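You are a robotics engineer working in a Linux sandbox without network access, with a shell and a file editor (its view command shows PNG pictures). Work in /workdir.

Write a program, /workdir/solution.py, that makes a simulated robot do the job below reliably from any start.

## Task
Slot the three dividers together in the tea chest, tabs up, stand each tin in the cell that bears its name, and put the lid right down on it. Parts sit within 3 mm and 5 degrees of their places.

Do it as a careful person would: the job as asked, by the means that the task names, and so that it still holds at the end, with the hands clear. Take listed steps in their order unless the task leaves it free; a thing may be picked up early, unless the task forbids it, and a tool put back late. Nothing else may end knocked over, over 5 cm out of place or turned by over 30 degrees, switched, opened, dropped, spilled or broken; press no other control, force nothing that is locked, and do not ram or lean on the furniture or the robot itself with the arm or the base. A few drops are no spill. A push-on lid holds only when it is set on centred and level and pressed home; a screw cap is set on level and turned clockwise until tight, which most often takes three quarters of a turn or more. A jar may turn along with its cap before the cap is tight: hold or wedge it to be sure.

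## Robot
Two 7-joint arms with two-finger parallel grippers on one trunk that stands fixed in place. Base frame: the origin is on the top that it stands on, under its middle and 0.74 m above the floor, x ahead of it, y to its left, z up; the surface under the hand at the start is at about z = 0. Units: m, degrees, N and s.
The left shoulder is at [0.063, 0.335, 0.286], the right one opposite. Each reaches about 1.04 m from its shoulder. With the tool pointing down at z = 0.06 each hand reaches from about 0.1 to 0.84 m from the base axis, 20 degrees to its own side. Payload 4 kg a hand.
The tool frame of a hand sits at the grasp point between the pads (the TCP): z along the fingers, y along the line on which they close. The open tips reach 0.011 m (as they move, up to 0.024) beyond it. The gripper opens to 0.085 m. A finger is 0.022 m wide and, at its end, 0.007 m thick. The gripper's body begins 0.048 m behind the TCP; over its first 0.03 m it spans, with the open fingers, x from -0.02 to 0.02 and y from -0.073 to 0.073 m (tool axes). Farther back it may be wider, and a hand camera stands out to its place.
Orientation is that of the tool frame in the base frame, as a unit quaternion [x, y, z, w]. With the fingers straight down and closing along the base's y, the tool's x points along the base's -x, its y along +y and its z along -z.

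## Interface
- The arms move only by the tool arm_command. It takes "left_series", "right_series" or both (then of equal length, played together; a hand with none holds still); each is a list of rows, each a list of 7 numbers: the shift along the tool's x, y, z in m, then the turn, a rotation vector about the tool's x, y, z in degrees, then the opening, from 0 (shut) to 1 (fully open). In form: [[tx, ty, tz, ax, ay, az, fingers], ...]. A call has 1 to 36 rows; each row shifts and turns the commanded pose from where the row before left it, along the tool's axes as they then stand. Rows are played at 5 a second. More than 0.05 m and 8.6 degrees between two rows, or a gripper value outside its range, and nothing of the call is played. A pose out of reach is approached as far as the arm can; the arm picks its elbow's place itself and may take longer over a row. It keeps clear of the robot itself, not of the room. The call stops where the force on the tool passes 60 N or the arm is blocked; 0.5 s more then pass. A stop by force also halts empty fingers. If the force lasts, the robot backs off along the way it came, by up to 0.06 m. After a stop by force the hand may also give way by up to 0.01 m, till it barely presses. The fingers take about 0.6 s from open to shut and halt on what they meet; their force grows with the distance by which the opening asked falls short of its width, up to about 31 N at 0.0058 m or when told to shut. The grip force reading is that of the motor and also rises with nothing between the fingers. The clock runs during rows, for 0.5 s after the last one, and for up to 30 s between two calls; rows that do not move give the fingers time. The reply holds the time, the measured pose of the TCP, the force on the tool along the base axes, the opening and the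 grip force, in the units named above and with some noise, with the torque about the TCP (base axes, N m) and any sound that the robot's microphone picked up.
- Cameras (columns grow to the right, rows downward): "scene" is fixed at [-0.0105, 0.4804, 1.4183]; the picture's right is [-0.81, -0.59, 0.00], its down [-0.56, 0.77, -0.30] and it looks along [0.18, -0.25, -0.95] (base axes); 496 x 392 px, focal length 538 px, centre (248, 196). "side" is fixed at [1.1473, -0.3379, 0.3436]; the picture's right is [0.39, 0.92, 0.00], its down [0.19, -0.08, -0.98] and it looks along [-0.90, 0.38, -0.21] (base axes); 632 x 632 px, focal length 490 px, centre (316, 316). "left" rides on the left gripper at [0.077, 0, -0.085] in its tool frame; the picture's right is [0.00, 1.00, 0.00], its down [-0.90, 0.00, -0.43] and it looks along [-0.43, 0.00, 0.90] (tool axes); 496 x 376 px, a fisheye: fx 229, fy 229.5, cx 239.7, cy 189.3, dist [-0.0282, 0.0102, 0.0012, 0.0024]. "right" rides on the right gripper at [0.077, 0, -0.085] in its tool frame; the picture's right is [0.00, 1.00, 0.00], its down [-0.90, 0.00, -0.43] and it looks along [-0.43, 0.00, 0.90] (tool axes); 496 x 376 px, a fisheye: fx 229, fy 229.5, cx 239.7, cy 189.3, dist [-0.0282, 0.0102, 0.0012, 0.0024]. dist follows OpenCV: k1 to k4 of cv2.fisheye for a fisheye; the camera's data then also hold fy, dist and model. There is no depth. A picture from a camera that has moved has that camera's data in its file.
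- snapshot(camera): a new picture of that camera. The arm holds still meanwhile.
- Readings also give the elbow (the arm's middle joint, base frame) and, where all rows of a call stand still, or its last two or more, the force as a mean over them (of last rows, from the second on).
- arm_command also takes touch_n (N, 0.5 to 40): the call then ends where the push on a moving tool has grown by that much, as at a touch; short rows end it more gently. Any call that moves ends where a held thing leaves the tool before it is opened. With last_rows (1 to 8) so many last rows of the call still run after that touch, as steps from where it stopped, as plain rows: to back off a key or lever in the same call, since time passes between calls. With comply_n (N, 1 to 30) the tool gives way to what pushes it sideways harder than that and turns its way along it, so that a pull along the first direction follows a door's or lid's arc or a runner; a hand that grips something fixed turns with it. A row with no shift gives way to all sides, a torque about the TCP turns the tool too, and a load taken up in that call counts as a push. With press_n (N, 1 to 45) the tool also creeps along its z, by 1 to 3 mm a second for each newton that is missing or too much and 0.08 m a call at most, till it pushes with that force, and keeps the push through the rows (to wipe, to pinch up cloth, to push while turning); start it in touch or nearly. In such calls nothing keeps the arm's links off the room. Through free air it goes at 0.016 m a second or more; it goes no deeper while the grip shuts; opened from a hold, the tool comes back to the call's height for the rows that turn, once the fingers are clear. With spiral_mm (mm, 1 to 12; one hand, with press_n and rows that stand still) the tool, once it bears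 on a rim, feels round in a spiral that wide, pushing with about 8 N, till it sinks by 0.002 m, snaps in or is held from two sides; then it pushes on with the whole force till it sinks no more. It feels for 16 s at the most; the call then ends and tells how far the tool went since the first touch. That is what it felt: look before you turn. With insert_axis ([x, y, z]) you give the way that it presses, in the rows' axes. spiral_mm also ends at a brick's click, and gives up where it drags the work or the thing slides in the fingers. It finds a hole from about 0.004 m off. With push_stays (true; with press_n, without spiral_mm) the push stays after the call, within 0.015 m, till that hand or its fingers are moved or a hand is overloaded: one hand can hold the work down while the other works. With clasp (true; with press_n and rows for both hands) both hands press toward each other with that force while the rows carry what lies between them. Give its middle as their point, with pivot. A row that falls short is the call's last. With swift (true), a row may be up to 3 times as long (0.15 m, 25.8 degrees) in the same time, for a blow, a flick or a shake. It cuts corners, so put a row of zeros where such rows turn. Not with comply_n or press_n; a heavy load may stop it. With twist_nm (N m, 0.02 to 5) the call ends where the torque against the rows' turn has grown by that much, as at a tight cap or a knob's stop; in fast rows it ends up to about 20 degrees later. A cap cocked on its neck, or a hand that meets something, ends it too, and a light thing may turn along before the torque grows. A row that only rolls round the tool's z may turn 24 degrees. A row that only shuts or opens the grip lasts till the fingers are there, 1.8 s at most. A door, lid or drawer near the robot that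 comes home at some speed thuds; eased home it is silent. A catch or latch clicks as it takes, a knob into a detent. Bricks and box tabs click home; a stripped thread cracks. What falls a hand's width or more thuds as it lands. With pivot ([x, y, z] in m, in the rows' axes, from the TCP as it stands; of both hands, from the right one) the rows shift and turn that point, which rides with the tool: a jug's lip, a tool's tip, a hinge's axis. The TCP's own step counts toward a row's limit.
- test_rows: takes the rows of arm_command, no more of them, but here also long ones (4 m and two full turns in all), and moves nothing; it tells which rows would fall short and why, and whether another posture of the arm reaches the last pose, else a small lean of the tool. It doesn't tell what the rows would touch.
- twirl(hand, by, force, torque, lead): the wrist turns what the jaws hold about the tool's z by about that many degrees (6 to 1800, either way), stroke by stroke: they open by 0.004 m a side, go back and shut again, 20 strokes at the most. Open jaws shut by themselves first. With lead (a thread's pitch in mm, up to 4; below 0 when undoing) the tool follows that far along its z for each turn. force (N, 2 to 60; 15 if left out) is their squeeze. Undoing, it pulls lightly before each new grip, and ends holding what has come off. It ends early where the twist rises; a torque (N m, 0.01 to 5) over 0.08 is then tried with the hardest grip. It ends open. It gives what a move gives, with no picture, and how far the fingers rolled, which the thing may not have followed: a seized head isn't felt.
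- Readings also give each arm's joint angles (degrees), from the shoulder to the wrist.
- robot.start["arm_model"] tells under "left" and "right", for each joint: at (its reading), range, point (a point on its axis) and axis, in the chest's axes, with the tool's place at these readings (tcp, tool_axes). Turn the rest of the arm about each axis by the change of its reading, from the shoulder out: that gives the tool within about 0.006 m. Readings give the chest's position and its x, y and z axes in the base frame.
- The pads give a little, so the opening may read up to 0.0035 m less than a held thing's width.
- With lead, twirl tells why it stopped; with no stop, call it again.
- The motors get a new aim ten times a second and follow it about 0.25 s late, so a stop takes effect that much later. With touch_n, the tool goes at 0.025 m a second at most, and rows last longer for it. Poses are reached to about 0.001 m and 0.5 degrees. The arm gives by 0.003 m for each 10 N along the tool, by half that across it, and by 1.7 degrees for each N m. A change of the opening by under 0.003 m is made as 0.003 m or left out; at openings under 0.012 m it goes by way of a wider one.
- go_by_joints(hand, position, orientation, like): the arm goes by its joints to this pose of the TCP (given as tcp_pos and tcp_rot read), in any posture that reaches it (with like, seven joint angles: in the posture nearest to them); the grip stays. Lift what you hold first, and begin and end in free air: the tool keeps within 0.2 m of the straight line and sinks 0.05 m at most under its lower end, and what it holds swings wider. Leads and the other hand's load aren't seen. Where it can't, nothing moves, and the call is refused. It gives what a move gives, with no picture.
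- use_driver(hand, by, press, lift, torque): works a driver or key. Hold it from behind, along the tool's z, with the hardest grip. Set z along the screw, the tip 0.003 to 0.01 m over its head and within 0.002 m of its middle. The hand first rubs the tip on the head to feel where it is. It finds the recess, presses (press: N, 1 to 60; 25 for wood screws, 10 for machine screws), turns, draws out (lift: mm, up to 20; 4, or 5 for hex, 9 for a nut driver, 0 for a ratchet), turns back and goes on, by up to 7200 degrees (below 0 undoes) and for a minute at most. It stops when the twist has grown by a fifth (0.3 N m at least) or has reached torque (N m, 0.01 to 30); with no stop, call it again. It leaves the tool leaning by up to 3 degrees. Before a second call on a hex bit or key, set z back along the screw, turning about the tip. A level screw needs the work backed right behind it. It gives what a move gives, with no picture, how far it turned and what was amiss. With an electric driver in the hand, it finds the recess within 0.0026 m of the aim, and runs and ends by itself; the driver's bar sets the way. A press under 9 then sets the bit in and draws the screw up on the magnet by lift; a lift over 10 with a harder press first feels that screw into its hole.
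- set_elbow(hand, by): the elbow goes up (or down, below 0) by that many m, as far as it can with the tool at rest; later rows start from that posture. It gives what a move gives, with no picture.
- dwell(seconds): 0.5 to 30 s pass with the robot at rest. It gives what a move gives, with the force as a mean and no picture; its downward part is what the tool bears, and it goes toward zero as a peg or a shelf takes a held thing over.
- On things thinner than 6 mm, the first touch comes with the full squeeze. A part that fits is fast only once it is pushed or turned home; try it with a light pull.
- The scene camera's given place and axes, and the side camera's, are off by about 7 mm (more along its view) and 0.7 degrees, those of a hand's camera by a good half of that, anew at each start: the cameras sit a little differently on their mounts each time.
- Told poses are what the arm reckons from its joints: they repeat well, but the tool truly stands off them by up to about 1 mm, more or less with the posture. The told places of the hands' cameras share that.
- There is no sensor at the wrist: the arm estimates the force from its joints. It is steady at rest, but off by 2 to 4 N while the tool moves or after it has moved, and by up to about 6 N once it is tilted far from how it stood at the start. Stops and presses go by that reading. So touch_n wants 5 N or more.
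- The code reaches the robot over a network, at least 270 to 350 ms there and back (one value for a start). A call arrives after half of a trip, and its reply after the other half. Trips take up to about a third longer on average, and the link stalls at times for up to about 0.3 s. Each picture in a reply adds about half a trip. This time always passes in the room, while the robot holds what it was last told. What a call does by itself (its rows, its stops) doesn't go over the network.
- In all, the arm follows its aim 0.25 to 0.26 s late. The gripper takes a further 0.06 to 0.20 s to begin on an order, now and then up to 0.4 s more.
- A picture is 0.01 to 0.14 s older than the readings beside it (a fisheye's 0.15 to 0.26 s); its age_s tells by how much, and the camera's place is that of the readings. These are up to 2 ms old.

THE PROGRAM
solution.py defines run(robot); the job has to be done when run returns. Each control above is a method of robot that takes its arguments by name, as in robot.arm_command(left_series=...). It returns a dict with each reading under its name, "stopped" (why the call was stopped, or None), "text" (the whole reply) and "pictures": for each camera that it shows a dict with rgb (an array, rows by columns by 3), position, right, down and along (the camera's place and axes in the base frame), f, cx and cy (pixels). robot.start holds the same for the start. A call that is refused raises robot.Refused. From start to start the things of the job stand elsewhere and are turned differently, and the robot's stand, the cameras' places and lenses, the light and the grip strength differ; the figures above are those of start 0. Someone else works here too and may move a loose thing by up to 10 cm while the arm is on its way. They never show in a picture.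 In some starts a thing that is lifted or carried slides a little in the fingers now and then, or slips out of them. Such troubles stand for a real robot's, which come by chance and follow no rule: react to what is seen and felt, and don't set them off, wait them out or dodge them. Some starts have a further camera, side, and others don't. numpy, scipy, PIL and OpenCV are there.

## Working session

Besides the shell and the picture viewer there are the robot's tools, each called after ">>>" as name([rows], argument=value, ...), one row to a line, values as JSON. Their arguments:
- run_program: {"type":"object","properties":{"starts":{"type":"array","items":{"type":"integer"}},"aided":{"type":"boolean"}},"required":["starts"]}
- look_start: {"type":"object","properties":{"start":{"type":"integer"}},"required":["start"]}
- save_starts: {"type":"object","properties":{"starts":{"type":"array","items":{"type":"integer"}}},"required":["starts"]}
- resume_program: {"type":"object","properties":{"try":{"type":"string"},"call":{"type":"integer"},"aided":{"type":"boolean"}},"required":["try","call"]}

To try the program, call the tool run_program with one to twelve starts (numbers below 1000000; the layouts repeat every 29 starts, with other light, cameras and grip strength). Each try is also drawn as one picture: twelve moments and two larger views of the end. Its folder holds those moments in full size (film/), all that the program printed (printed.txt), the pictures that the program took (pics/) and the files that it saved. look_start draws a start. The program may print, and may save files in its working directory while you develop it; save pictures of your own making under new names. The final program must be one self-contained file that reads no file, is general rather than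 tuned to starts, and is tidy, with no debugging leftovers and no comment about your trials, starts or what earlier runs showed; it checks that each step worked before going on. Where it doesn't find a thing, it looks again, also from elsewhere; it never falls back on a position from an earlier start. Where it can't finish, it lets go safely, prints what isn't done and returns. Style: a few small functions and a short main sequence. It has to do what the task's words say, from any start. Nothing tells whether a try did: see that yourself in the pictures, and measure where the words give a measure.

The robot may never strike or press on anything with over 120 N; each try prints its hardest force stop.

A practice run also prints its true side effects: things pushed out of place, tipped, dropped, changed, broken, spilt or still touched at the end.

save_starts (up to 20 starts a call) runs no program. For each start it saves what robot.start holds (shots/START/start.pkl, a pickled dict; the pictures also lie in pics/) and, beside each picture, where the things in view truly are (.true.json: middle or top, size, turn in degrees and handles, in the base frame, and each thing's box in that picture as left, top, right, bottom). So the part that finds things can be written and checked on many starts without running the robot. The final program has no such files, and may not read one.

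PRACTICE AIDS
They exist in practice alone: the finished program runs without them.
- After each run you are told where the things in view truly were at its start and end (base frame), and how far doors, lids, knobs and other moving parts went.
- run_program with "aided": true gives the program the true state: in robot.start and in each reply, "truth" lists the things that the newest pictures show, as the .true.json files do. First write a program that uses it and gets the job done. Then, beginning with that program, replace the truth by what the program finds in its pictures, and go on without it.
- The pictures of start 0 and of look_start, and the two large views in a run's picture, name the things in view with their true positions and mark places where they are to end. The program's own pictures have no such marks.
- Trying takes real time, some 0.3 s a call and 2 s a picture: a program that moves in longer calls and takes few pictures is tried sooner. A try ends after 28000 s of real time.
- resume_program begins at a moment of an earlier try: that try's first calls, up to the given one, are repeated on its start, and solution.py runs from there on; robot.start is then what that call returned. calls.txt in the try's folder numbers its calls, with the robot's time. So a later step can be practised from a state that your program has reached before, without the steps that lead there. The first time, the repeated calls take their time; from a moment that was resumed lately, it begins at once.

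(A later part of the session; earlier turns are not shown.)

View /workdir/dev/m1.png

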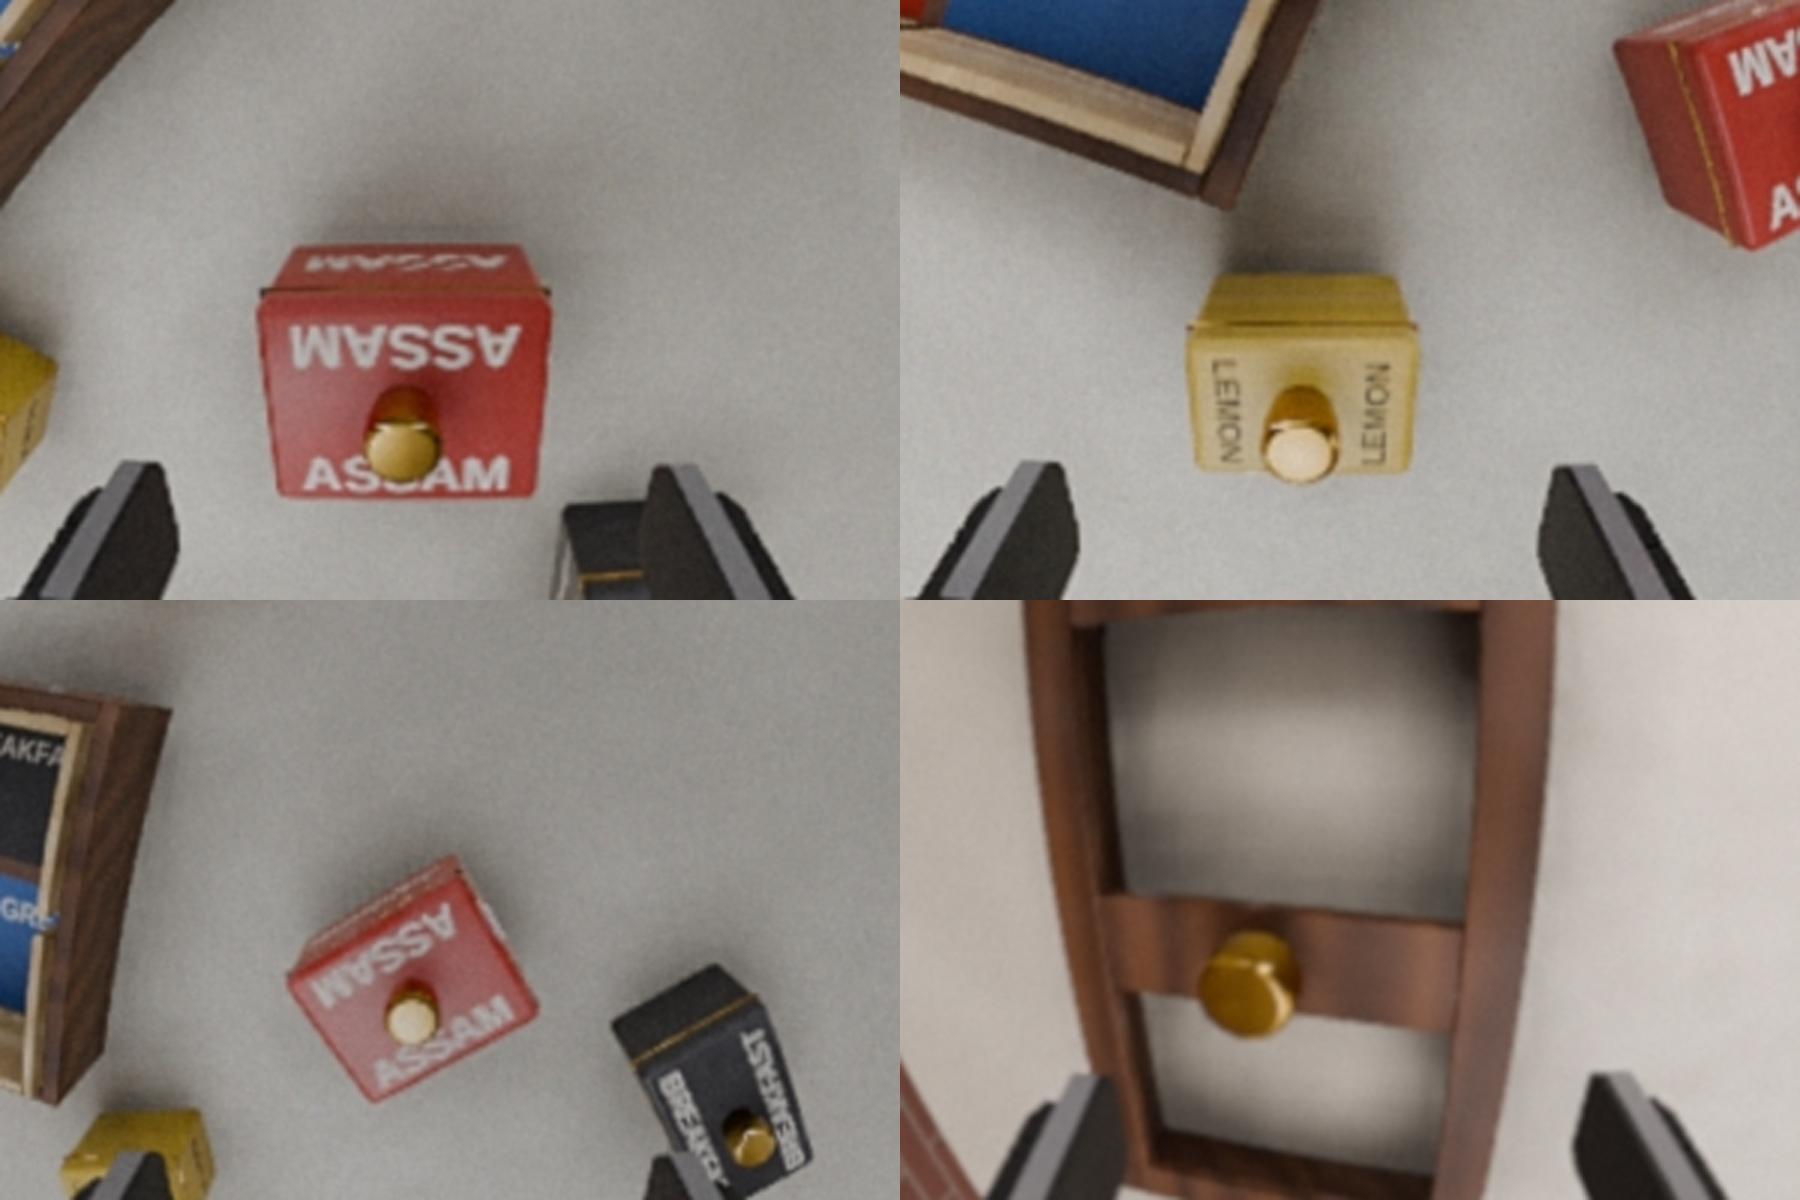

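```bash
cd /workdir; cat > dev/geo.py <<'E'
import numpy as np, cv2
from scipy.spatial.transform import Rotation as Rot
from scipy.ndimage import map_coordinates
np.set_printoptions(precision=2,suppress=True,linewidth=170)
MM=1e-3
def pose(p=(0,0,0), rotvec=(0,0,0)):
    T=np.eye(4); T[:3,:3]=Rot.from_rotvec(rotvec,degrees=True).as_matrix(); T[:3,3]=p; return T
def level(x,y,yaw,z=0): return pose((x,y,z),(0,0,yaw))
inv=np.linalg.inv
def apply(T,P): return P@T[:3,:3].T+T[:3,3]
MOUNT=np.array([[0,-.9032,-.4291,.077],[1,0,0,0],[0,-.4291,.9032,-.085],[0,0,0,1]])
MOUNT[:3,:3]=Rot.from_matrix(MOUNT[:3,:3]).as_matrix()
class View:
    def __init__(s,pic):
        s.told=np.eye(4); s.told[:3,:3]=Rot.from_matrix(np.array([pic['right'],pic['down'],pic['along']]).T).as_matrix(); s.told[:3,3]=pic['position']
        s.T=s.told.copy()
        s.f=np.array([pic['f'],pic.get('fy',pic['f'])]); s.c=np.array([pic['cx'],pic['cy']]); s.k=pic.get('dist'); s.rgb=pic['rgb']
    def bend(s,t):
        k=s.k; t2=t*t
        return np.tan(np.minimum(t,1.5)) if k is None else t*(1+t2*(k[0]+t2*(k[1]+t2*(k[2]+t2*k[3]))))
    def pix(s,C):
        r=np.hypot(C[...,0],C[...,1])+1e-12
        return C[...,:2]*(s.bend(np.arctan2(r,C[...,2]))/r)[...,None]*s.f+s.c
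    def project(s,P): return s.pix(apply(inv(s.T),P))
    def rays(s,px):
        u=(px-s.c)/s.f; r=np.hypot(u[...,0],u[...,1])+1e-12
        g=np.linspace(0,1.4,1401); t=np.interp(r,s.bend(g),g)
        return np.concatenate([u*(np.sin(t)/r)[...,None],np.cos(t)[...,None]],-1)@s.T[:3,:3].T
    def plane(s,T,u,v):
        U,V=np.meshgrid(u,v); px=s.project(apply(T,np.stack([U,V,0*U],-1))).astype(np.float32)
        return cv2.remap(s.rgb,px[...,0],px[...,1],cv2.INTER_CUBIC)
def cast(o,D,lo,hi):
    with np.errstate(divide='ignore',invalid='ignore'):
        a=(lo-o)[None]/D[:,None]; b=(hi-o)[None]/D[:,None]
    near=np.minimum(a,b); t=near.max(2); t=np.where((t<=np.maximum(a,b).min(2))&(t>0),t,np.inf)
    i=t.argmin(1); n=np.arange(len(D))
    return t[n,i],i,near[n,i].argmax(1)
def edges(lo,hi,step):
    P,D=[],[]
    for l,h in zip(lo,hi):
        for a in range(3):
            n=int((h[a]-l[a])/step+.5)
            if n<1: continue
            b,c=(a+1)%3,(a+2)%3
            for vb in{l[b],h[b]}:
                for vc in{l[c],h[c]}:
                    p=np.zeros((n,3)); p[:,a]=l[a]+(np.arange(n)+.5)/n*(h[a]-l[a]); p[:,b]=vb; p[:,c]=vc
                    P.append(p); D.append(np.tile(np.eye(3)[a],(n,1)))
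    return np.vstack(P),np.vstack(D)
E
cat > dev/meas.py <<'E'
# development only: joint fit of dimensions, object pose and camera mount
import sys; sys.path.insert(0,'/workdir/dev')
from geo import *
from scipy.optimize import least_squares
COL=dict(table=(.78,.77,.75),dark=(.36,.24,.2),light=(.78,.68,.52),floor=(.4,.25,.2),mint=(.25,.55,.3),assam=(.75,.18,.18),earl=(.2,.38,.68),lemon=(.8,.7,.18),rooibos=(.88,.47,.15),breakfast=(.18,.18,.2),stand=(.52,.36,.22),grip=(.15,.15,.15),brass=(.6,.45,.1))
def arr(B): 
    a=np.array([b[:6] for b in B],float)*MM; return a[:,0::2],a[:,1::2],[b[6] for b in B]
def corner_edges(B,step):
    "samples as (box, weights) so that they follow the dimensions"
    lo,hi,_=arr(B); I,W,D=[],[],[]
    for i in range(len(B)):
        P,d=edges(lo[i:i+1],hi[i:i+1],step); I+= [i]*len(P); W.append((P-lo[i])/np.maximum(hi[i]-lo[i],1e-9)); D.append(d)
    return np.array(I),np.vstack(W),np.vstack(D)
def gripmask(px,w=.085):
    x,y=px.T; dx=abs(x-245)
    return (y>315)|((y>215)&(dx>60))|(np.hypot(x-240,y-189)>232)|(y<6)
def measure(v,T,B,S,reach,mask=gripmask,lin=False):
    lo,hi,mat=arr(B); I,W,D=S; P=lo[I]+W*(hi-lo)[I]
    Pw=apply(T,P); px=v.project(Pw); tg=v.project(Pw+D@T[:3,:3].T*MM)-px; L=np.linalg.norm(tg,axis=1); tg/=L[:,None]+1e-9; n=tg[:,::-1]*[1,-1]
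    o=apply(inv(T),v.T[:3,3]); d=np.linalg.norm(P-o,axis=1)
    t,_,_=cast(o,(P-o)/d[:,None]+1e-12,lo+1e-5*(hi-lo>3e-5),hi-1e-5*(hi-lo>3e-5))
    ok=(t>d-.4*MM)&~mask(px)&(L*d/v.f[0]/MM>.3)
    idx=np.nonzero(ok)[0]; px,tg,n=px[idx],tg[idx],n[idx]
    C=np.array([COL[m] for m in mat]); cols=[]
    for k in(-2.5,-.4,.4,2.5):
        t,i,ax=cast(o,v.rays(px+k*n)@T[:3,:3],lo,hi)
        cols.append(np.where(np.isfinite(t)[:,None],C[i]*np.where(ax==2,1,.7)[:,None],COL['table']))
    E=cols[2]-cols[1]; e=np.linalg.norm(E,axis=1)
    ok=(e>.1)&(abs(cols[0]-cols[1]).sum(1)<.01)&(abs(cols[2]-cols[3]).sum(1)<.01)
    idx,px,tg,n,E,e=idx[ok],px[ok],tg[ok],n[ok],E[ok],e[ok]
    s=np.arange(-reach-1,reach+1.01,.25)
    G=(px[:,None,None]+s[None,:,None,None]*n[:,None,None]+np.arange(-2,3)[None,None,:,None]*tg[:,None,None])
    img=v.rgb/255.
    if lin: img=img**2.2
    prof=sum(map_coordinates(img[...,c],[G[...,1],G[...,0]],order=3,mode='nearest').mean(2)*(E[:,c]/e)[:,None] for c in range(3))
    g=prof[:,6:]-prof[:,:-6]; s=s[3:-3]
    j=np.clip(g.argmax(1),1,len(s)-2); r=np.arange(len(j)); a,b,c=g[r,j-1],g[r,j],g[r,j+1]
    ok=(b>=a)&(b>=c)&(b>.05)
    off=s[j]+.25*.5*(a-c)/(a-2*b+c-1e-12)
    return idx[ok],(px+off[:,None]*n)[ok],n[ok]
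def fit(views,build,dims,free,T0,cal,fitcal=True,reaches=(8,5,3,2,2),posefree=(0,1,2,5),step=4*MM,lin=False,mask=gripmask,viewsig=0):
    dims=dict(dims); cal=np.array(cal,float); T0=T0.copy(); dv=np.zeros((len(views),3))
    def unpack(x):
        q=np.zeros(6); q[list(posefree)]=x[:len(posefree)]
        T=T0@pose(q[:3]*MM,q[3:]); c=x[len(posefree):len(posefree)+6]
        d=dict(dims); d.update(zip(free,x[len(posefree)+6:])); return T,c,d,x[len(x)-dv.size:].reshape(-1,3)
    def setcal(c,dv):
        for v,d in zip(views,dv): v.T=pose(d*MM)@v.told@inv(MOUNT)@pose(c[:3]*MM)@MOUNT@pose((0,0,0),c[3:])
    x=np.r_[np.zeros(len(posefree)),cal,[dims[k] for k in free],dv.ravel()]; x0=x.copy()
    sig=np.r_[np.full(len(posefree),20.),[4,4,4,.5,.5,.5] if fitcal else [1e-3]*6,np.full(len(free),3.),np.full(dv.size,viewsig+1e-3)]
    for reach in reaches:
        T,c,d,dv=unpack(x); setcal(c,dv); B=build(d); S=corner_edges(B,step)
        M=[measure(v,T,B,S,reach,mask,lin) for v in views]
        def res(x,split=False):
            T,c,d,dv=unpack(x); setcal(c,dv); lo,hi,_=arr(build(d)); P=apply(T,lo[S[0]]+S[1]*(hi-lo)[S[0]])
            r=[((v.project(P[i])-q)*n).sum(1) for v,(i,q,n) in zip(views,M)]
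            if split: return r
            r=np.concatenate(r); k=reach/5
            return np.r_[np.sign(r)*k*np.sqrt(np.log1p((r/k)**2)),(x-x0)/sig]
        x=least_squares(res,x,method='lm',diff_step=None,max_nfev=400).x
    r=res(x,True); T,c,d,dv=unpack(x); setcal(c,dv)
    print('n',[len(a) for a in r],'med px',np.array([np.median(abs(a)) for a in r]),'cal',c,'pose',T[:3,3]*1e3,Rot.from_matrix(T[:3,:3]).as_euler('xyz',degrees=True))
    if viewsig: print(dv.T)
    print({k:round(float(d[k]),2) for k in free})
    return T,c,d,M
def draw(v,T,B,M=None,sc=3):
    im=cv2.resize(v.rgb[...,::-1],None,fx=sc,fy=sc,interpolation=cv2.INTER_CUBIC)
    lo,hi,_=arr(B); P,D=edges(lo,hi,1.5*MM); o=apply(inv(T),v.T[:3,3]); d=np.linalg.norm(P-o,axis=1)
    t,_,_=cast(o,(P-o)/d[:,None]+1e-12,lo+1e-5*(hi-lo>3e-5),hi-1e-5*(hi-lo>3e-5))
    for p in v.project(apply(T,P[t>d-.4*MM])): cv2.circle(im,tuple(np.round((p+.5)*sc-.5).astype(int)),1,(255,255,0),-1)
    if M is not None:
        for p in M[1]: cv2.circle(im,tuple(np.round((p+.5)*sc-.5).astype(int)),1,(255,0,255),-1)
    return im
E
cat > dev/m_chest.py <<'E'
import sys; sys.path.insert(0,'/workdir/dev')
from meas import *
import pickle
def chest(d):
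    X,Y,H,x1,y1,x2,y2,h,fl,g,ga,gb,m=[d[k] for k in 'X Y H x1 y1 x2 y2 h fl g ga gb m'.split()]
    B=[(-X,X,-Y,Y,0,fl,'floor')]
    xs=[(-x1,ga-g),(ga+g,gb-g),(gb+g,x1)]
    for s in(1,-1):
        o=lambda a,b:sorted((s*a,s*b))
        B+=[(-X,X,*o(y1,Y),0,H,'dark'),(*o(x1,X),-y1,y1,0,H,'dark')]
        B+=[(a,b,*o(y2,y1),fl,h,'light') for a,b in xs]
        B+=[(*o(x2,x1),*o(g,y2),fl,h,'light'),(*o(x2,x1),*o(-y2,-g),fl,h,'light')]
        for (a,b),n in zip([(-x2,ga-2.5),(ga+2.5,gb-2.5),(gb+2.5,x2)],('lemon','rooibos','breakfast') if s>0 else('mint','assam','earl')):
            B.append((a+m,b-m,*o(2.5+m,y2-m),fl,fl+.01,n))
    return B
D=dict(X=111,Y=69.5,H=46,x1=105,y1=63.5,x2=100,y2=58.5,h=54,fl=6,g=3.5,ga=-57.5,gb=15.5,m=1)
if __name__=='__main__':
  S=pickle.load(open('runs/004_start0/shots.pkl','rb'))
  V=[View(s['pictures']['right']) for s in S[:6]]
  T,c,d,M=fit(V,chest,D,[],level(.267,.061,86),np.zeros(6),reaches=(12,8,5,3))
  for lin in(False,True):
    T2,c2,d2,M=fit(V,chest,D,list(D),T,c,reaches=(5,3,2,2),lin=lin,posefree=(0,1,2,3,4,5),viewsig=.3)
  cv2.imwrite('dev/m1.png',np.vstack([draw(V[i],T2,chest(d2),M[i],4)[120:1120,300:1750] for i in(1,4)]))
E
time python3 dev/m_chest.py
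```

```text
n [771, 750, 739, 728, 581, 680] med px [0.67 0.56 0.9  0.62 0.58 0.63] cal [ 0.35 -7.54 -0.54  0.29  0.45  0.22] pose [266.9   59.91   0.66] [ 0.    0.   85.46]
{}
n [806, 723, 558, 732, 631, 740] med px [0.15 0.15 0.13 0.13 0.17 0.16] cal [-0.1  -6.74 -0.53  0.15  0.28  0.02] pose [266.84  59.97   0.91] [ 0.24 -0.14 85.56]
[[ 0.24 -0.18 -0.05  0.06  0.03 -0.09]
 [-0.18 -0.04  0.22 -0.    0.    0.  ]
 [ 0.03  0.04  0.22 -0.11 -0.15 -0.03]]
{'X': 110.46, 'Y': 69.07, 'H': 44.6, 'x1': 103.77, 'y1': 62.47, 'x2': 99.78, 'y2': 58.49, 'h': 52.49, 'fl': 8.91, 'g': 3.13, 'ga': -57.48, 'gb': 15.58, 'm': 0.8}
n [796, 713, 535, 710, 524, 692] med px [0.09 0.11 0.11 0.12 0.12 0.11] cal [ 0.24 -6.72 -0.53  0.05  0.26  0.01] pose [266.98  60.02   0.93] [-0.02 -0.18 85.53]
[[ 0.13 -0.15  0.02  0.06  0.02 -0.08]
 [-0.15 -0.05  0.21 -0.02  0.03 -0.01]
 [ 0.08  0.06  0.14 -0.09 -0.23  0.03]]
{'X': 110.8, 'Y': 69.31, 'H': 44.6, 'x1': 103.72, 'y1': 62.3, 'x2': 100.13, 'y2': 58.67, 'h': 52.47, 'fl': 8.95, 'g': 3.52, 'ga': -57.58, 'gb': 15.41, 'm': 0.98}
real	0m18.626s
user	0m18.259s
sys	0m0.388s
```

View /workdir/dev/m1.png

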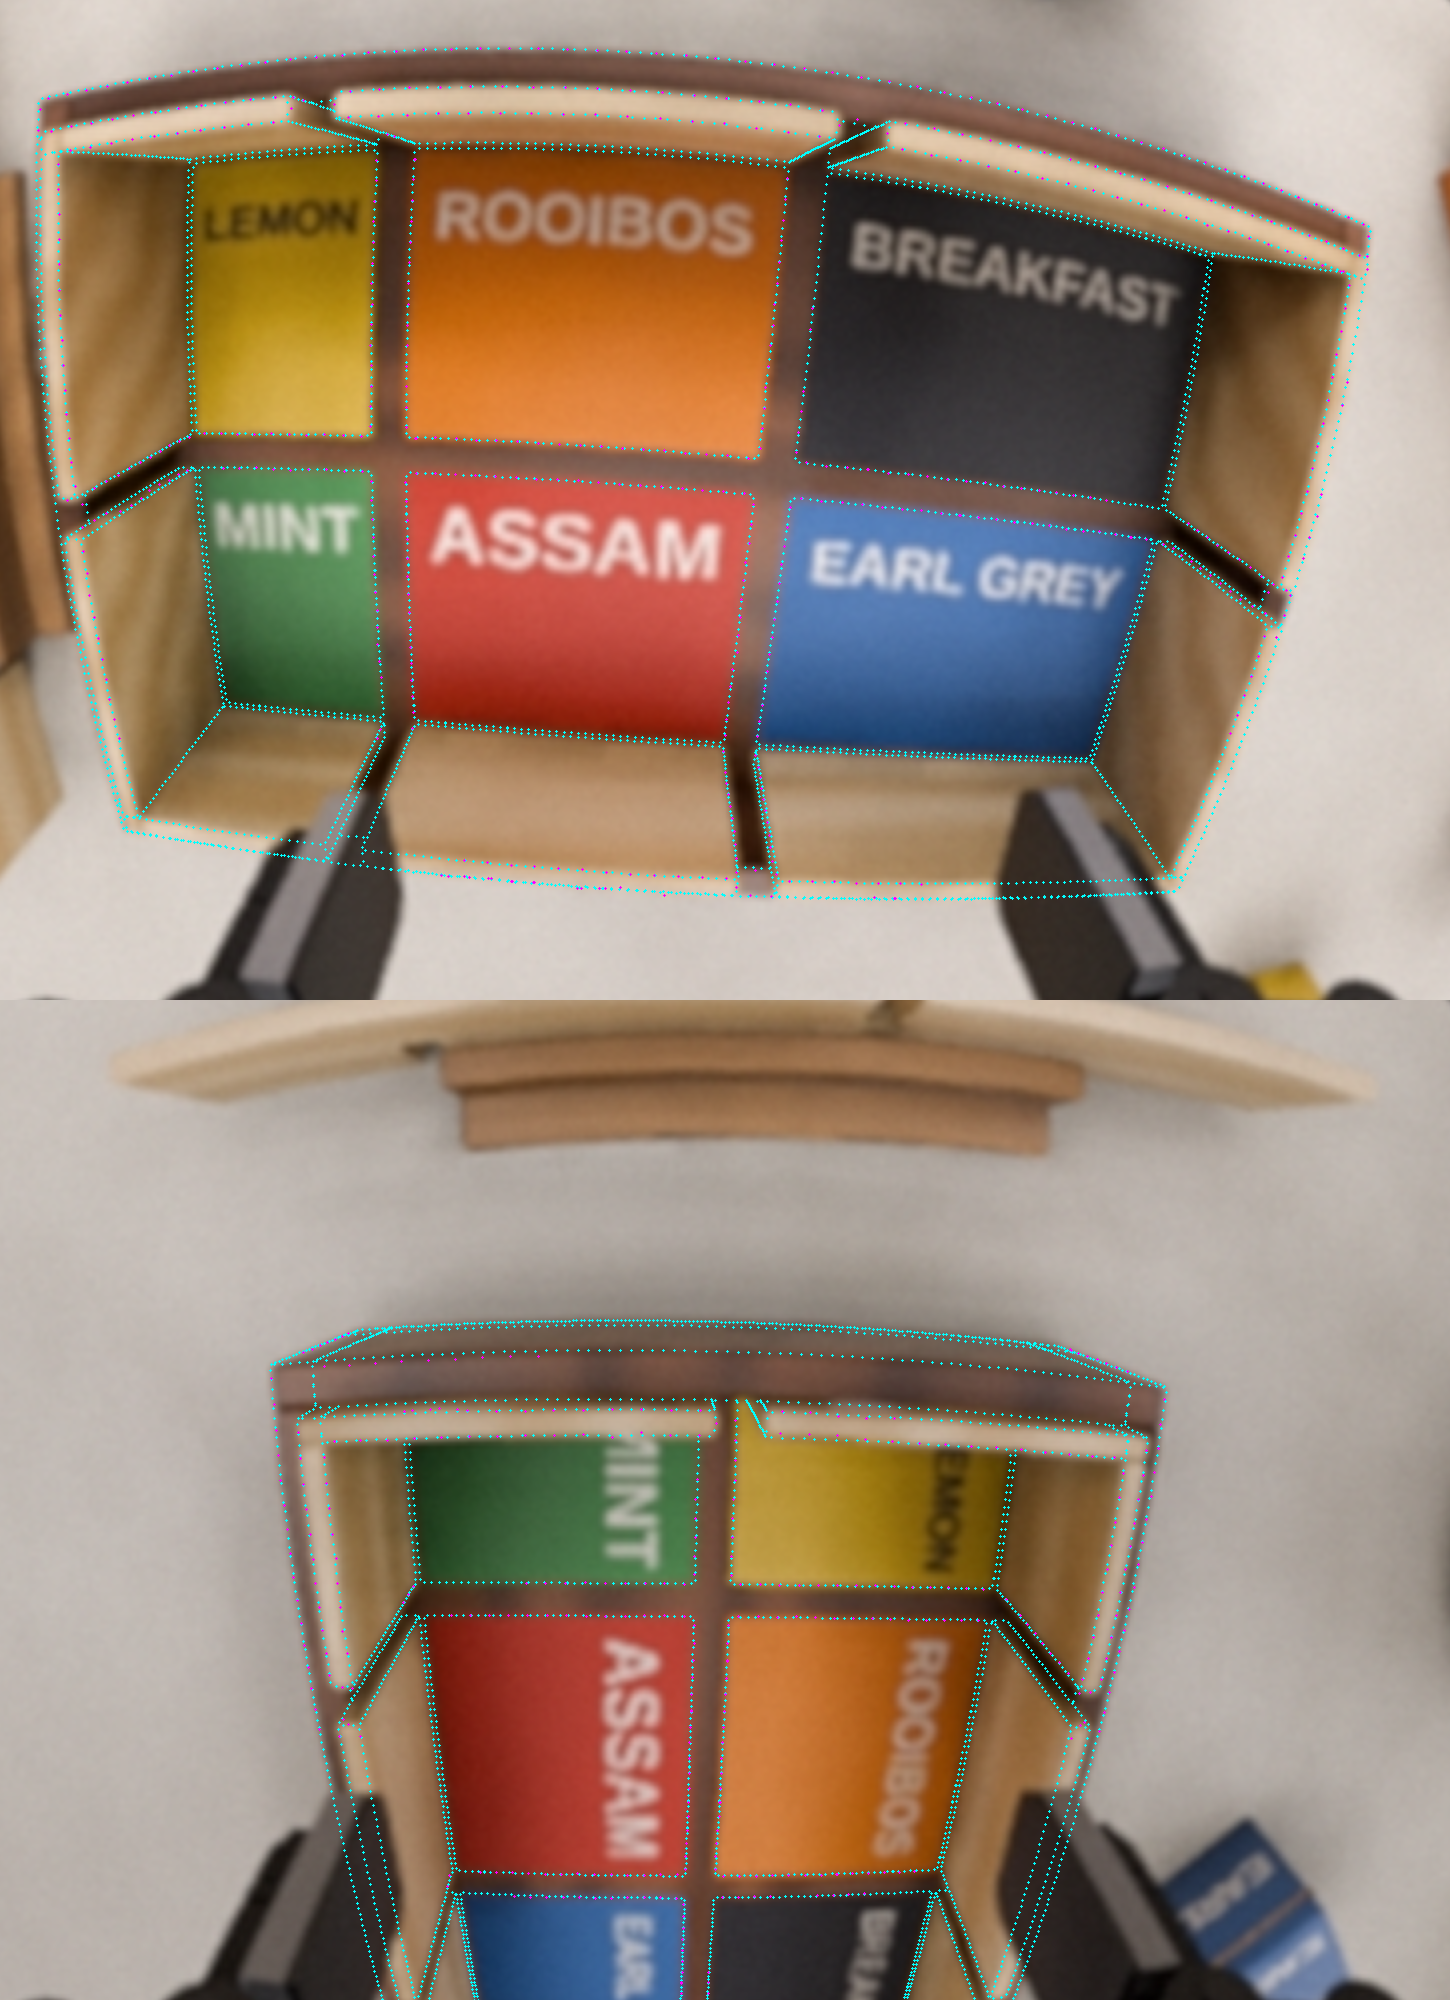

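```bash
cd /workdir; cat > dev/mot.py <<'E'
import pickle
import numpy as np, cv2
from scipy.spatial.transform import Rotation as Rot
np.set_printoptions(precision=2,suppress=True,linewidth=170)
MM=1e-3
inv=np.linalg.inv
def pose(p=(0,0,0), rotvec=(0,0,0)):
    T=np.eye(4); T[:3,:3]=Rot.from_rotvec(rotvec,degrees=True).as_matrix(); T[:3,3]=p; return T
def level(x,y,yaw,z=0): return pose((x,y,z),(0,0,yaw))
def vec(T): return np.r_[T[:3,3],Rot.from_matrix(T[:3,:3]).as_rotvec(degrees=True)]
def tool(p,yaw,lean=0):
    "yaw: where the camera stands out to"
    return pose(p,(0,0,yaw))@pose(rotvec=(180,0,0))@pose(rotvec=(0,lean,0))
class Arm:
    def __init__(s,robot,side):
        s.robot,s.side=robot,side; s.sign=1 if side=='right' else -1
        s.S=np.array([.06,-.33*s.sign,.286]); s.r=robot.start; s.aim=s.told(); s.g=1.
    def told(s):
        T=pose(s.r[s.side+'_tcp_pos']); T[:3,:3]=Rot.from_quat(s.r[s.side+'_tcp_rot']).as_matrix(); return T
    def joints(s,T):
        w=T[:3,3]-.3095*T[:3,2]-s.S; d=np.linalg.norm(w); a,b=.4208,.3143
        ac=lambda c:np.degrees(np.arccos(np.clip(c,-1,1)))
        h=np.degrees(np.arctan2(w[1],w[0])); q4=180-ac((a*a+b*b-d*d)/(2*a*b)); q2=ac(w[2]/d)-ac((a*a+d*d-b*b)/(2*a*d))
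        q5,q6,q7=(Rot.from_euler('ZY',[h,q2+q4],degrees=True).inv()*Rot.from_matrix(T[:3,:3])).as_euler('ZYZ',degrees=True)
        return np.array([s.sign*h,q2,0,q4,-s.sign*q5,q6,(s.sign*(180-q7)+180)%360-180])
    def log(s,tag):
        e=vec(s.told()@inv(s.aim)); r=s.r; k=s.side
        print(k,tag,'p',s.aim[:3,3]*1e3,'err',(s.told()-s.aim)[:3,3]*1e3,e[3:],'F',r[k+'_contact_force'],'w',r[k+'_width'],r[k+'_gripper_force'],r['stopped'],'t',r['t'],'q',r[k+'_joint angles'])
        ex=[l for l in r['text'].split('\n') if not l.startswith(('t:','left_','right_','chest',k+' joints allow'))]
        if ex: print('   TEXT',ex)
    def jump(s,T):
        q=s.joints(T)
        s.r=s.robot.go_by_joints(hand=s.side,position=T[:3,3].tolist(),orientation=Rot.from_matrix(T[:3,:3]).as_quat().tolist(),like=q.tolist())
        s.aim=T; s.log('jump'); print('   like',q)
    def go(s,T=None,g=None,step=.03,ang=7,hold=0,**kw):
        T=s.aim if T is None else T; s.g=s.g if g is None else g
        d=vec(inv(s.aim)@T); n=int(max(1,np.ceil(np.linalg.norm(d[:3])/step),np.ceil(np.linalg.norm(d[3:])/ang)))
        P=[s.aim@pose(d[:3]*u,d[3:]*u) for u in np.linspace(0,1,n+1)]
        rows=[[*map(float,vec(inv(a)@b)),s.g] for a,b in zip(P,P[1:])]+[[0,0,0,0,0,0,s.g]]*hold
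        for i in range(0,len(rows),36):
            s.r=s.robot.arm_command(**{s.side+'_series':rows[i:i+36]},**kw)
            if s.r['stopped']: break
        s.aim=T; s.log('go')
        e=vec(inv(T)@s.told())
        if s.r['stopped'] or np.linalg.norm(e[:3])>.005 or np.linalg.norm(e[3:])>2:
            s.aim=s.told(); return False
        return True
    def up(s,dz,**kw): return s.go(pose((0,0,dz))@s.aim,**kw)
SHOTS=[]
def snap(a,tag=''):
    r=a.robot.snapshot(camera=a.side)
    SHOTS.append(dict(tag=tag,side=a.side,pic=r['pictures'][a.side],aim=a.aim.copy(),w=a.r[a.side+'_width'],truth=r.get('truth')))
    pickle.dump(SHOTS,open('shots.pkl','wb'))
E
cp dev/mot.py solution.py; cat >> solution.py <<'E'

def run(robot):
    R = Arm(robot, 'right'); L = Arm(robot, 'left')
    T = {t['name']: level(*t['centre'][:2], t['yaw']) for t in robot.start['truth']}
    C = T['tea chest']
    for A in (L, R):
        A.jump(tool((.24, -.55*A.sign, .25), 0))
    for A in (L, R):
        for i,(yaw, dx, dy, z) in enumerate(((-90,0,0,.1), (0,0,0,.1), (90,0,0,.1), (90,.05,0,.12), (90,-.05,0,.16))):
            G = tool((C[0,3]+dx, C[1,3]+dy, z), yaw+45*A.sign)
            if i == 0: A.jump(pose((0,0,.06))@G)
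            A.go(G, hold=1); snap(A, 'chest')
        A.up(.05)
        if A is L:
            for n in ('assam tin', 'lemon tin'):
                for yaw in (-60, 0, 60):
                    A.go(tool((*T[n][:2,3], .11), yaw), hold=1); snap(A, n)
            A.up(.05)
            A.jump(tool((.24, -.55*A.sign, .25), 0))
    S = T['twin tab divider']
    for yaw in (90, 45, 0, -45, -90):
        R.go(tool((*S[:2,3], .11), yaw), hold=1); snap(R, 'stand')
    R.up(.03)
    for yaw in (-60, 0, 60):
        R.go(tool((*T['tea chest lid'][:2,3], .11), yaw), hold=1); snap(R, 'lid')
    for n, x in (('long divider', -.021), ('twin tab divider', .03), ('middle tab divider', 0), ('tea chest lid', 0)):
        lid = 'lid' in n
        G = T[n] @ tool((x, 0, .064 if lid else .074), 0 if abs(vec(T[n])[5]) < 90 else 180)
        R.go(pose((0,0,.05))@G, g=.4 if lid else .25, hold=1); snap(R, 'over '+n)
        R.go(G, step=.01, hold=1); snap(R, 'at '+n)
        R.go(g=0); snap(R, 'grip '+n)
        R.up(.09, step=.015)
        H = tool((.42, -.08, .2), 0)
        R.go(H, hold=2); snap(R, 'held '+n)
        if n == 'long divider':
            L.jump(pose((.45, .12, .2))@pose(rotvec=(0,0,-90))@pose(rotvec=(180,0,0))@pose(rotvec=(0,60,0))@pose(rotvec=(0,0,180)))
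            L.go(pose((0,-.1,-.06))@L.aim)
        if lid:
            R.up(.06)
        snap(L, 'side '+n)
        R.go(pose((0,0,.09))@G)
        R.go(G, step=.005, touch_n=6)
        R.go(g=.4 if lid else .25); R.up(.05)
E
```

```text
(no output)
```

>>> run_program(starts=[13], aided=true)

```text
start 13: the program ran to its end; ended at 217 s after 116 calls; force stops 0; side effects: none; picture: runs/005_start13/film.png
truly, at the start (base frame, m): tea chest middle [0.373, -0.006, 0.027], turned 7.0 degrees; mint tin middle [0.219, 0.281, 0.031], turned -31.0 degrees; assam tin middle [0.476, 0.279, 0.031], turned 175.0 degrees; earl grey tin middle [0.349, 0.149, 0.031], turned 97.0 degrees; lemon tin middle [0.498, 0.179, 0.031], turned 80.0 degrees; rooibos tin middle [0.175, 0.164, 0.031], turned 79.0 degrees; breakfast tin middle [0.461, 0.435, 0.031], turned -66.0 degrees; twin tab divider middle [0.4, -0.235, 0.035], turned -177.0 degrees; long divider middle [0.398, -0.19, 0.035], turned -177.0 degrees; middle tab divider middle [0.402, -0.28, 0.035], turned -177.0 degrees; tea chest lid middle [0.366, -0.506, 0.028], turned -127.0 degrees; divider stand middle [0.4, -0.235, 0.011], turned 93.0 degrees
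truly, at the end (base frame, m): tea chest middle [0.373, -0.006, 0.027], turned 7.0 degrees; mint tin middle [0.219, 0.281, 0.031], turned -31.0 degrees; assam tin middle [0.476, 0.279, 0.031], turned 175.0 degrees; earl grey tin middle [0.349, 0.149, 0.031], turned 97.0 degrees; lemon tin middle [0.498, 0.179, 0.031], turned 80.0 degrees; rooibos tin middle [0.175, 0.164, 0.031], turned 79.0 degrees; breakfast tin middle [0.461, 0.435, 0.031], turned -66.0 degrees; twin tab divider middle [0.4, -0.236, 0.035], turned -177.0 degrees; long divider middle [0.397, -0.19, 0.035], turned -177.0 degrees; middle tab divider middle [0.402, -0.28, 0.035], turned -177.0 degrees; tea chest lid middle [0.366, -0.506, 0.028], turned -127.0 degrees; divider stand middle [0.4, -0.235, 0.011], turned 93.0 degrees; mug middle [0.06, -0.6, 0.048], turned -140.0 degrees
14.2, 116.9, 5.5, 46.8, -11.3]
right go p [ 402. -280.   74.] err [-1.1  0.4  0.6] [ 0.    0.   -0.14] F [0.4, -0.9, 2.1] w 0.0048 27.4 None t 186.5 q [0.2, 28.0, -10.5, 123.6, 10.1, 29.3, -15.6]
right go p [ 402. -280.   74.] err [-1.   0.1  0.7] [-0.    0.11 -0.14] F [0.5, -1.0, 1.9] w 0.0208 0.1 None t 187.9 q [0.2, 28.0, -10.5, 123.5, 10.1, 29.4, -15.5]
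right go p [ 402. -280.  124.] err [-0.4  0.   1.1] [ 0.   -0.11 -0.25] F [0.9, -1.6, 0.2] w 0.0208 0.0 None t 189.2 q [-1.8, 21.4, -12.7, 120.3, 7.3, 39.0, -13.0]
right go p [ 366. -506.  114.] err [-1.3  0.2 -0.2] [ 0.2  -0.15 -0.28] F [0.2, -0.3, 1.7] w 0.0339 0.0 None t 191.9 q [-48.9, 25.1, -24.4, 119.5, 16.1, 38.5, 66.5]
right go p [ 366. -506.   64.] err [-1.2  0.4  0. ] [ 0.15 -0.05  0.08] F [0.1, -1.5, 0.4] w 0.0339 0.0 None t 194.6 q [-44.9, 31.3, -19.9, 122.5, 21.0, 29.3, 62.4]
right go p [ 366. -506.   64.] err [-1.3  0.4  0.3] [-0.   -0.26  0.08] F [-0.3, -1.5, 0.8] w 0.0259 30.0 None t 196.6 q [-44.9, 31.2, -19.8, 122.7, 21.1, 29.1, 62.3]
right go p [ 366. -506.  154.] err [-1.   0.3  0.3] [ 0.05 -0.1   0.08] F [1.2, -1.3, -2.3] w 0.0259 29.4 None t 199.4 q [-51.2, 20.4, -26.8, 116.3, 12.5, 46.0, 70.2]
right go p [420. -80. 200.] err [-0.7  0.1  0.9] [ 0.11 -0.11 -0.23] F [-0.5, -1.8, -1.7] w 0.0259 30.2 None t 203.6 q [17.9, 25.6, -24.0, 96.9, 11.7, 59.9, -45.9]
right go p [420. -80. 260.] err [-1.3 -0.2  0.8] [ 0.11 -0.11 -0.11] F [1.0, -0.1, -1.6] w 0.0259 30.1 None t 205.5 q [17.3, 21.9, -24.6, 90.3, 9.5, 69.8, -43.8]
right go p [ 366. -506.  154.] err [-1.6 -0.2  0. ] [ 0.26 -0.   -0.43] F [0.6, 0.3, -2.2] w 0.0259 29.7 None t 210.1 q [-46.3, 19.5, -20.1, 116.5, 9.0, 45.5, 73.5]
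right go p [ 366. -506.   64.] err [-0.9 -0.3  6. ] [ 0.05 -0.1   0.08] F [0.7, -1.4, 0.7] w 0.0259 29.8 stopped in row 18 (right hand): the force on the tool changed by as much as was asked; the commanded pose now lies on the row's line, as far along as the tool got t 214.7 q [-41.8, 29.8, -15.4, 122.2, 15.2, 29.7, 68.1]
   TEXT ["stopped in row 18 (right hand): the force on the tool changed by as much as was asked; the commanded pose now lies on the row's line, as far along as the tool got"]
right go p [ 365.1 -506.3   70. ] err [0.2 0.  0.2] [ 0.  -0.  -0.1] F [0.6, -1.7, 2.4] w 0.0346 0.0 None t 215.9 q [-41.8, 29.8, -15.4, 122.2, 15.2, 29.7, 68.1]
right go p [ 365.1 -506.3  120. ] err [0.5 0.6 0.1] [ 0. -0.  0.] F [0.7, -2.2, -0.4] w 0.0346 0.0 None t 217.2 q [-44.6, 23.4, -18.8, 119.2, 11.6, 39.0, 71.3]
```

```bash
cd /workdir; grep -n -A1 -E "jump|TEXT|stopped" runs/005_start13/printed.txt | cut -c1-260 | head -60; python3 - <<'E'
import pickle,cv2,numpy as np
S=pickle.load(open('runs/005_start13/shots.pkl','rb'))
print([(i,s['tag']) for i,s in enumerate(S)])
a=[cv2.resize(s['pic']['rgb'][...,::-1],None,fx=2,fy=2,interpolation=cv2.INTER_CUBIC) for s in S if s['tag'].startswith('side')]
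cv2.imwrite('dev/m1.png',np.vstack([np.hstack(a[:2]),np.hstack(a[2:])]))
a=[s['pic']['rgb'][...,::-1] for s in S if s['tag'].startswith(('over','at ','held'))]
cv2.imwrite('dev/m2.png',np.vstack([np.hstack(a[i::3]) for i in range(3)]))
E
```

```text
1:left jump p [240. 550. 250.] err [-0.3  0.   0.2] [-0.11  0.    0.  ] F [1.5, 0.1, -1.0] w 0.0851 0.1 None t 5.5 q [-57.5, 1.1, -6.5, 116.7, 0.0, 62.3, 51.0]
2-   like [-50.71   0.9    0.   117.04  -0.    62.06  50.71]
3:right jump p [ 240. -550.  250.] err [-0.3 -0.1  0.2] [ 0.    0.11 -0.11] F [0.9, -0.4, 0.9] w 0.0851 0.2 None t 11.1 q [-44.6, 0.7, 6.4, 117.1, 0.0, 62.3, 51.0]
4-   like [-50.71   0.9    0.   117.04  -0.    62.06  50.71]
5:left jump p [373.  -6. 160.] err [0.  0.  0.2] [-0.04  0.11  0.18] F [3.0, -0.5, 0.4] w 0.0851 0.0 None t 16.7 q [46.4, 29.1, -0.7, 96.7, 0.3, 54.2, 87.7]
6-   like [47.03 29.09  0.   96.8   0.   54.11 87.97]
--
20:left jump p [240. 550. 250.] err [-0.4  0.  -0.1] [-0.23  0.    0.34] F [1.9, -1.3, -1.2] w 0.0851 0.1 None t 64.0 q [-42.2, 0.8, 9.1, 117.1, -0.3, 62.3, 51.1]
21-   like [-50.71   0.9    0.   117.04  -0.    62.06  50.71]
22:right jump p [373.  -6. 160.] err [ 0.   0.1 -0.2] [ 0.21 -0.09 -0.03] F [1.7, -1.2, 1.4] w 0.0851 0.1 None t 72.2 q [46.8, 28.0, 1.5, 98.8, -0.9, 53.1, -90.0]
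23-   like [ 45.99  28.12   0.    98.53  -0.    53.35 -90.99]
--
44:left jump p [450. 120. 200.] err [-0.5  0.  -0.4] [ 0.13  0.14 -0.08] F [0.4, 0.7, 0.4] w 0.0851 0.0 None t 134.4 q [-8.9, 35.2, -0.5, 115.9, -67.2, 67.7, -31.3]
45-   like [ -8.46  35.18   0.   115.93 -67.59  67.9  -31.05]
--
76:right go p [ 366. -506.   64.] err [-0.9 -0.3  6. ] [ 0.05 -0.1   0.08] F [0.7, -1.4, 0.7] w 0.0259 29.8 stopped in row 18 (right hand): the force on the tool changed by as much as was asked; the commanded pose now lies on the row's line, as far along as th
77:   TEXT ["stopped in row 18 (right hand): the force on the tool changed by as much as was asked; the commanded pose now lies on the row's line, as far along as the tool got"]
78-right go p [ 365.1 -506.3   70. ] err [0.2 0.  0.2] [ 0.  -0.  -0.1] F [0.6, -1.7, 2.4] w 0.0346 0.0 None t 215.9 q [-41.8, 29.8, -15.4, 122.2, 15.2, 29.7, 68.1]
[(0, 'chest'), (1, 'chest'), (2, 'chest'), (3, 'chest'), (4, 'chest'), (5, 'assam tin'), (6, 'assam tin'), (7, 'assam tin'), (8, 'lemon tin'), (9, 'lemon tin'), (10, 'lemon tin'), (11, 'chest'), (12, 'chest'), (13, 'chest'), (14, 'chest'), (15, 'chest'), (16, 'stand'), (17, 'stand'), (18, 'stand'), (19, 'stand'), (20, 'stand'), (21, 'lid'), (22, 'lid'), (23, 'lid'), (24, 'over long divider'), (25, 'at long divider'), (26, 'grip long divider'), (27, 'held long divider'), (28, 'side long divider'), (29, 'over twin tab divider'), (30, 'at twin tab divider'), (31, 'grip twin tab divider'), (32, 'held twin tab divider'), (33, 'side twin tab divider'), (34, 'over middle tab divider'), (35, 'at middle tab divider'), (36, 'grip middle tab divider'), (37, 'held middle tab divider'), (38, 'side middle tab divider'), (39, 'over tea chest lid'), (40, 'at tea chest lid'), (41, 'grip tea chest lid'), (42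, 'held tea chest lid'), (43, 'side tea chest lid')]
```

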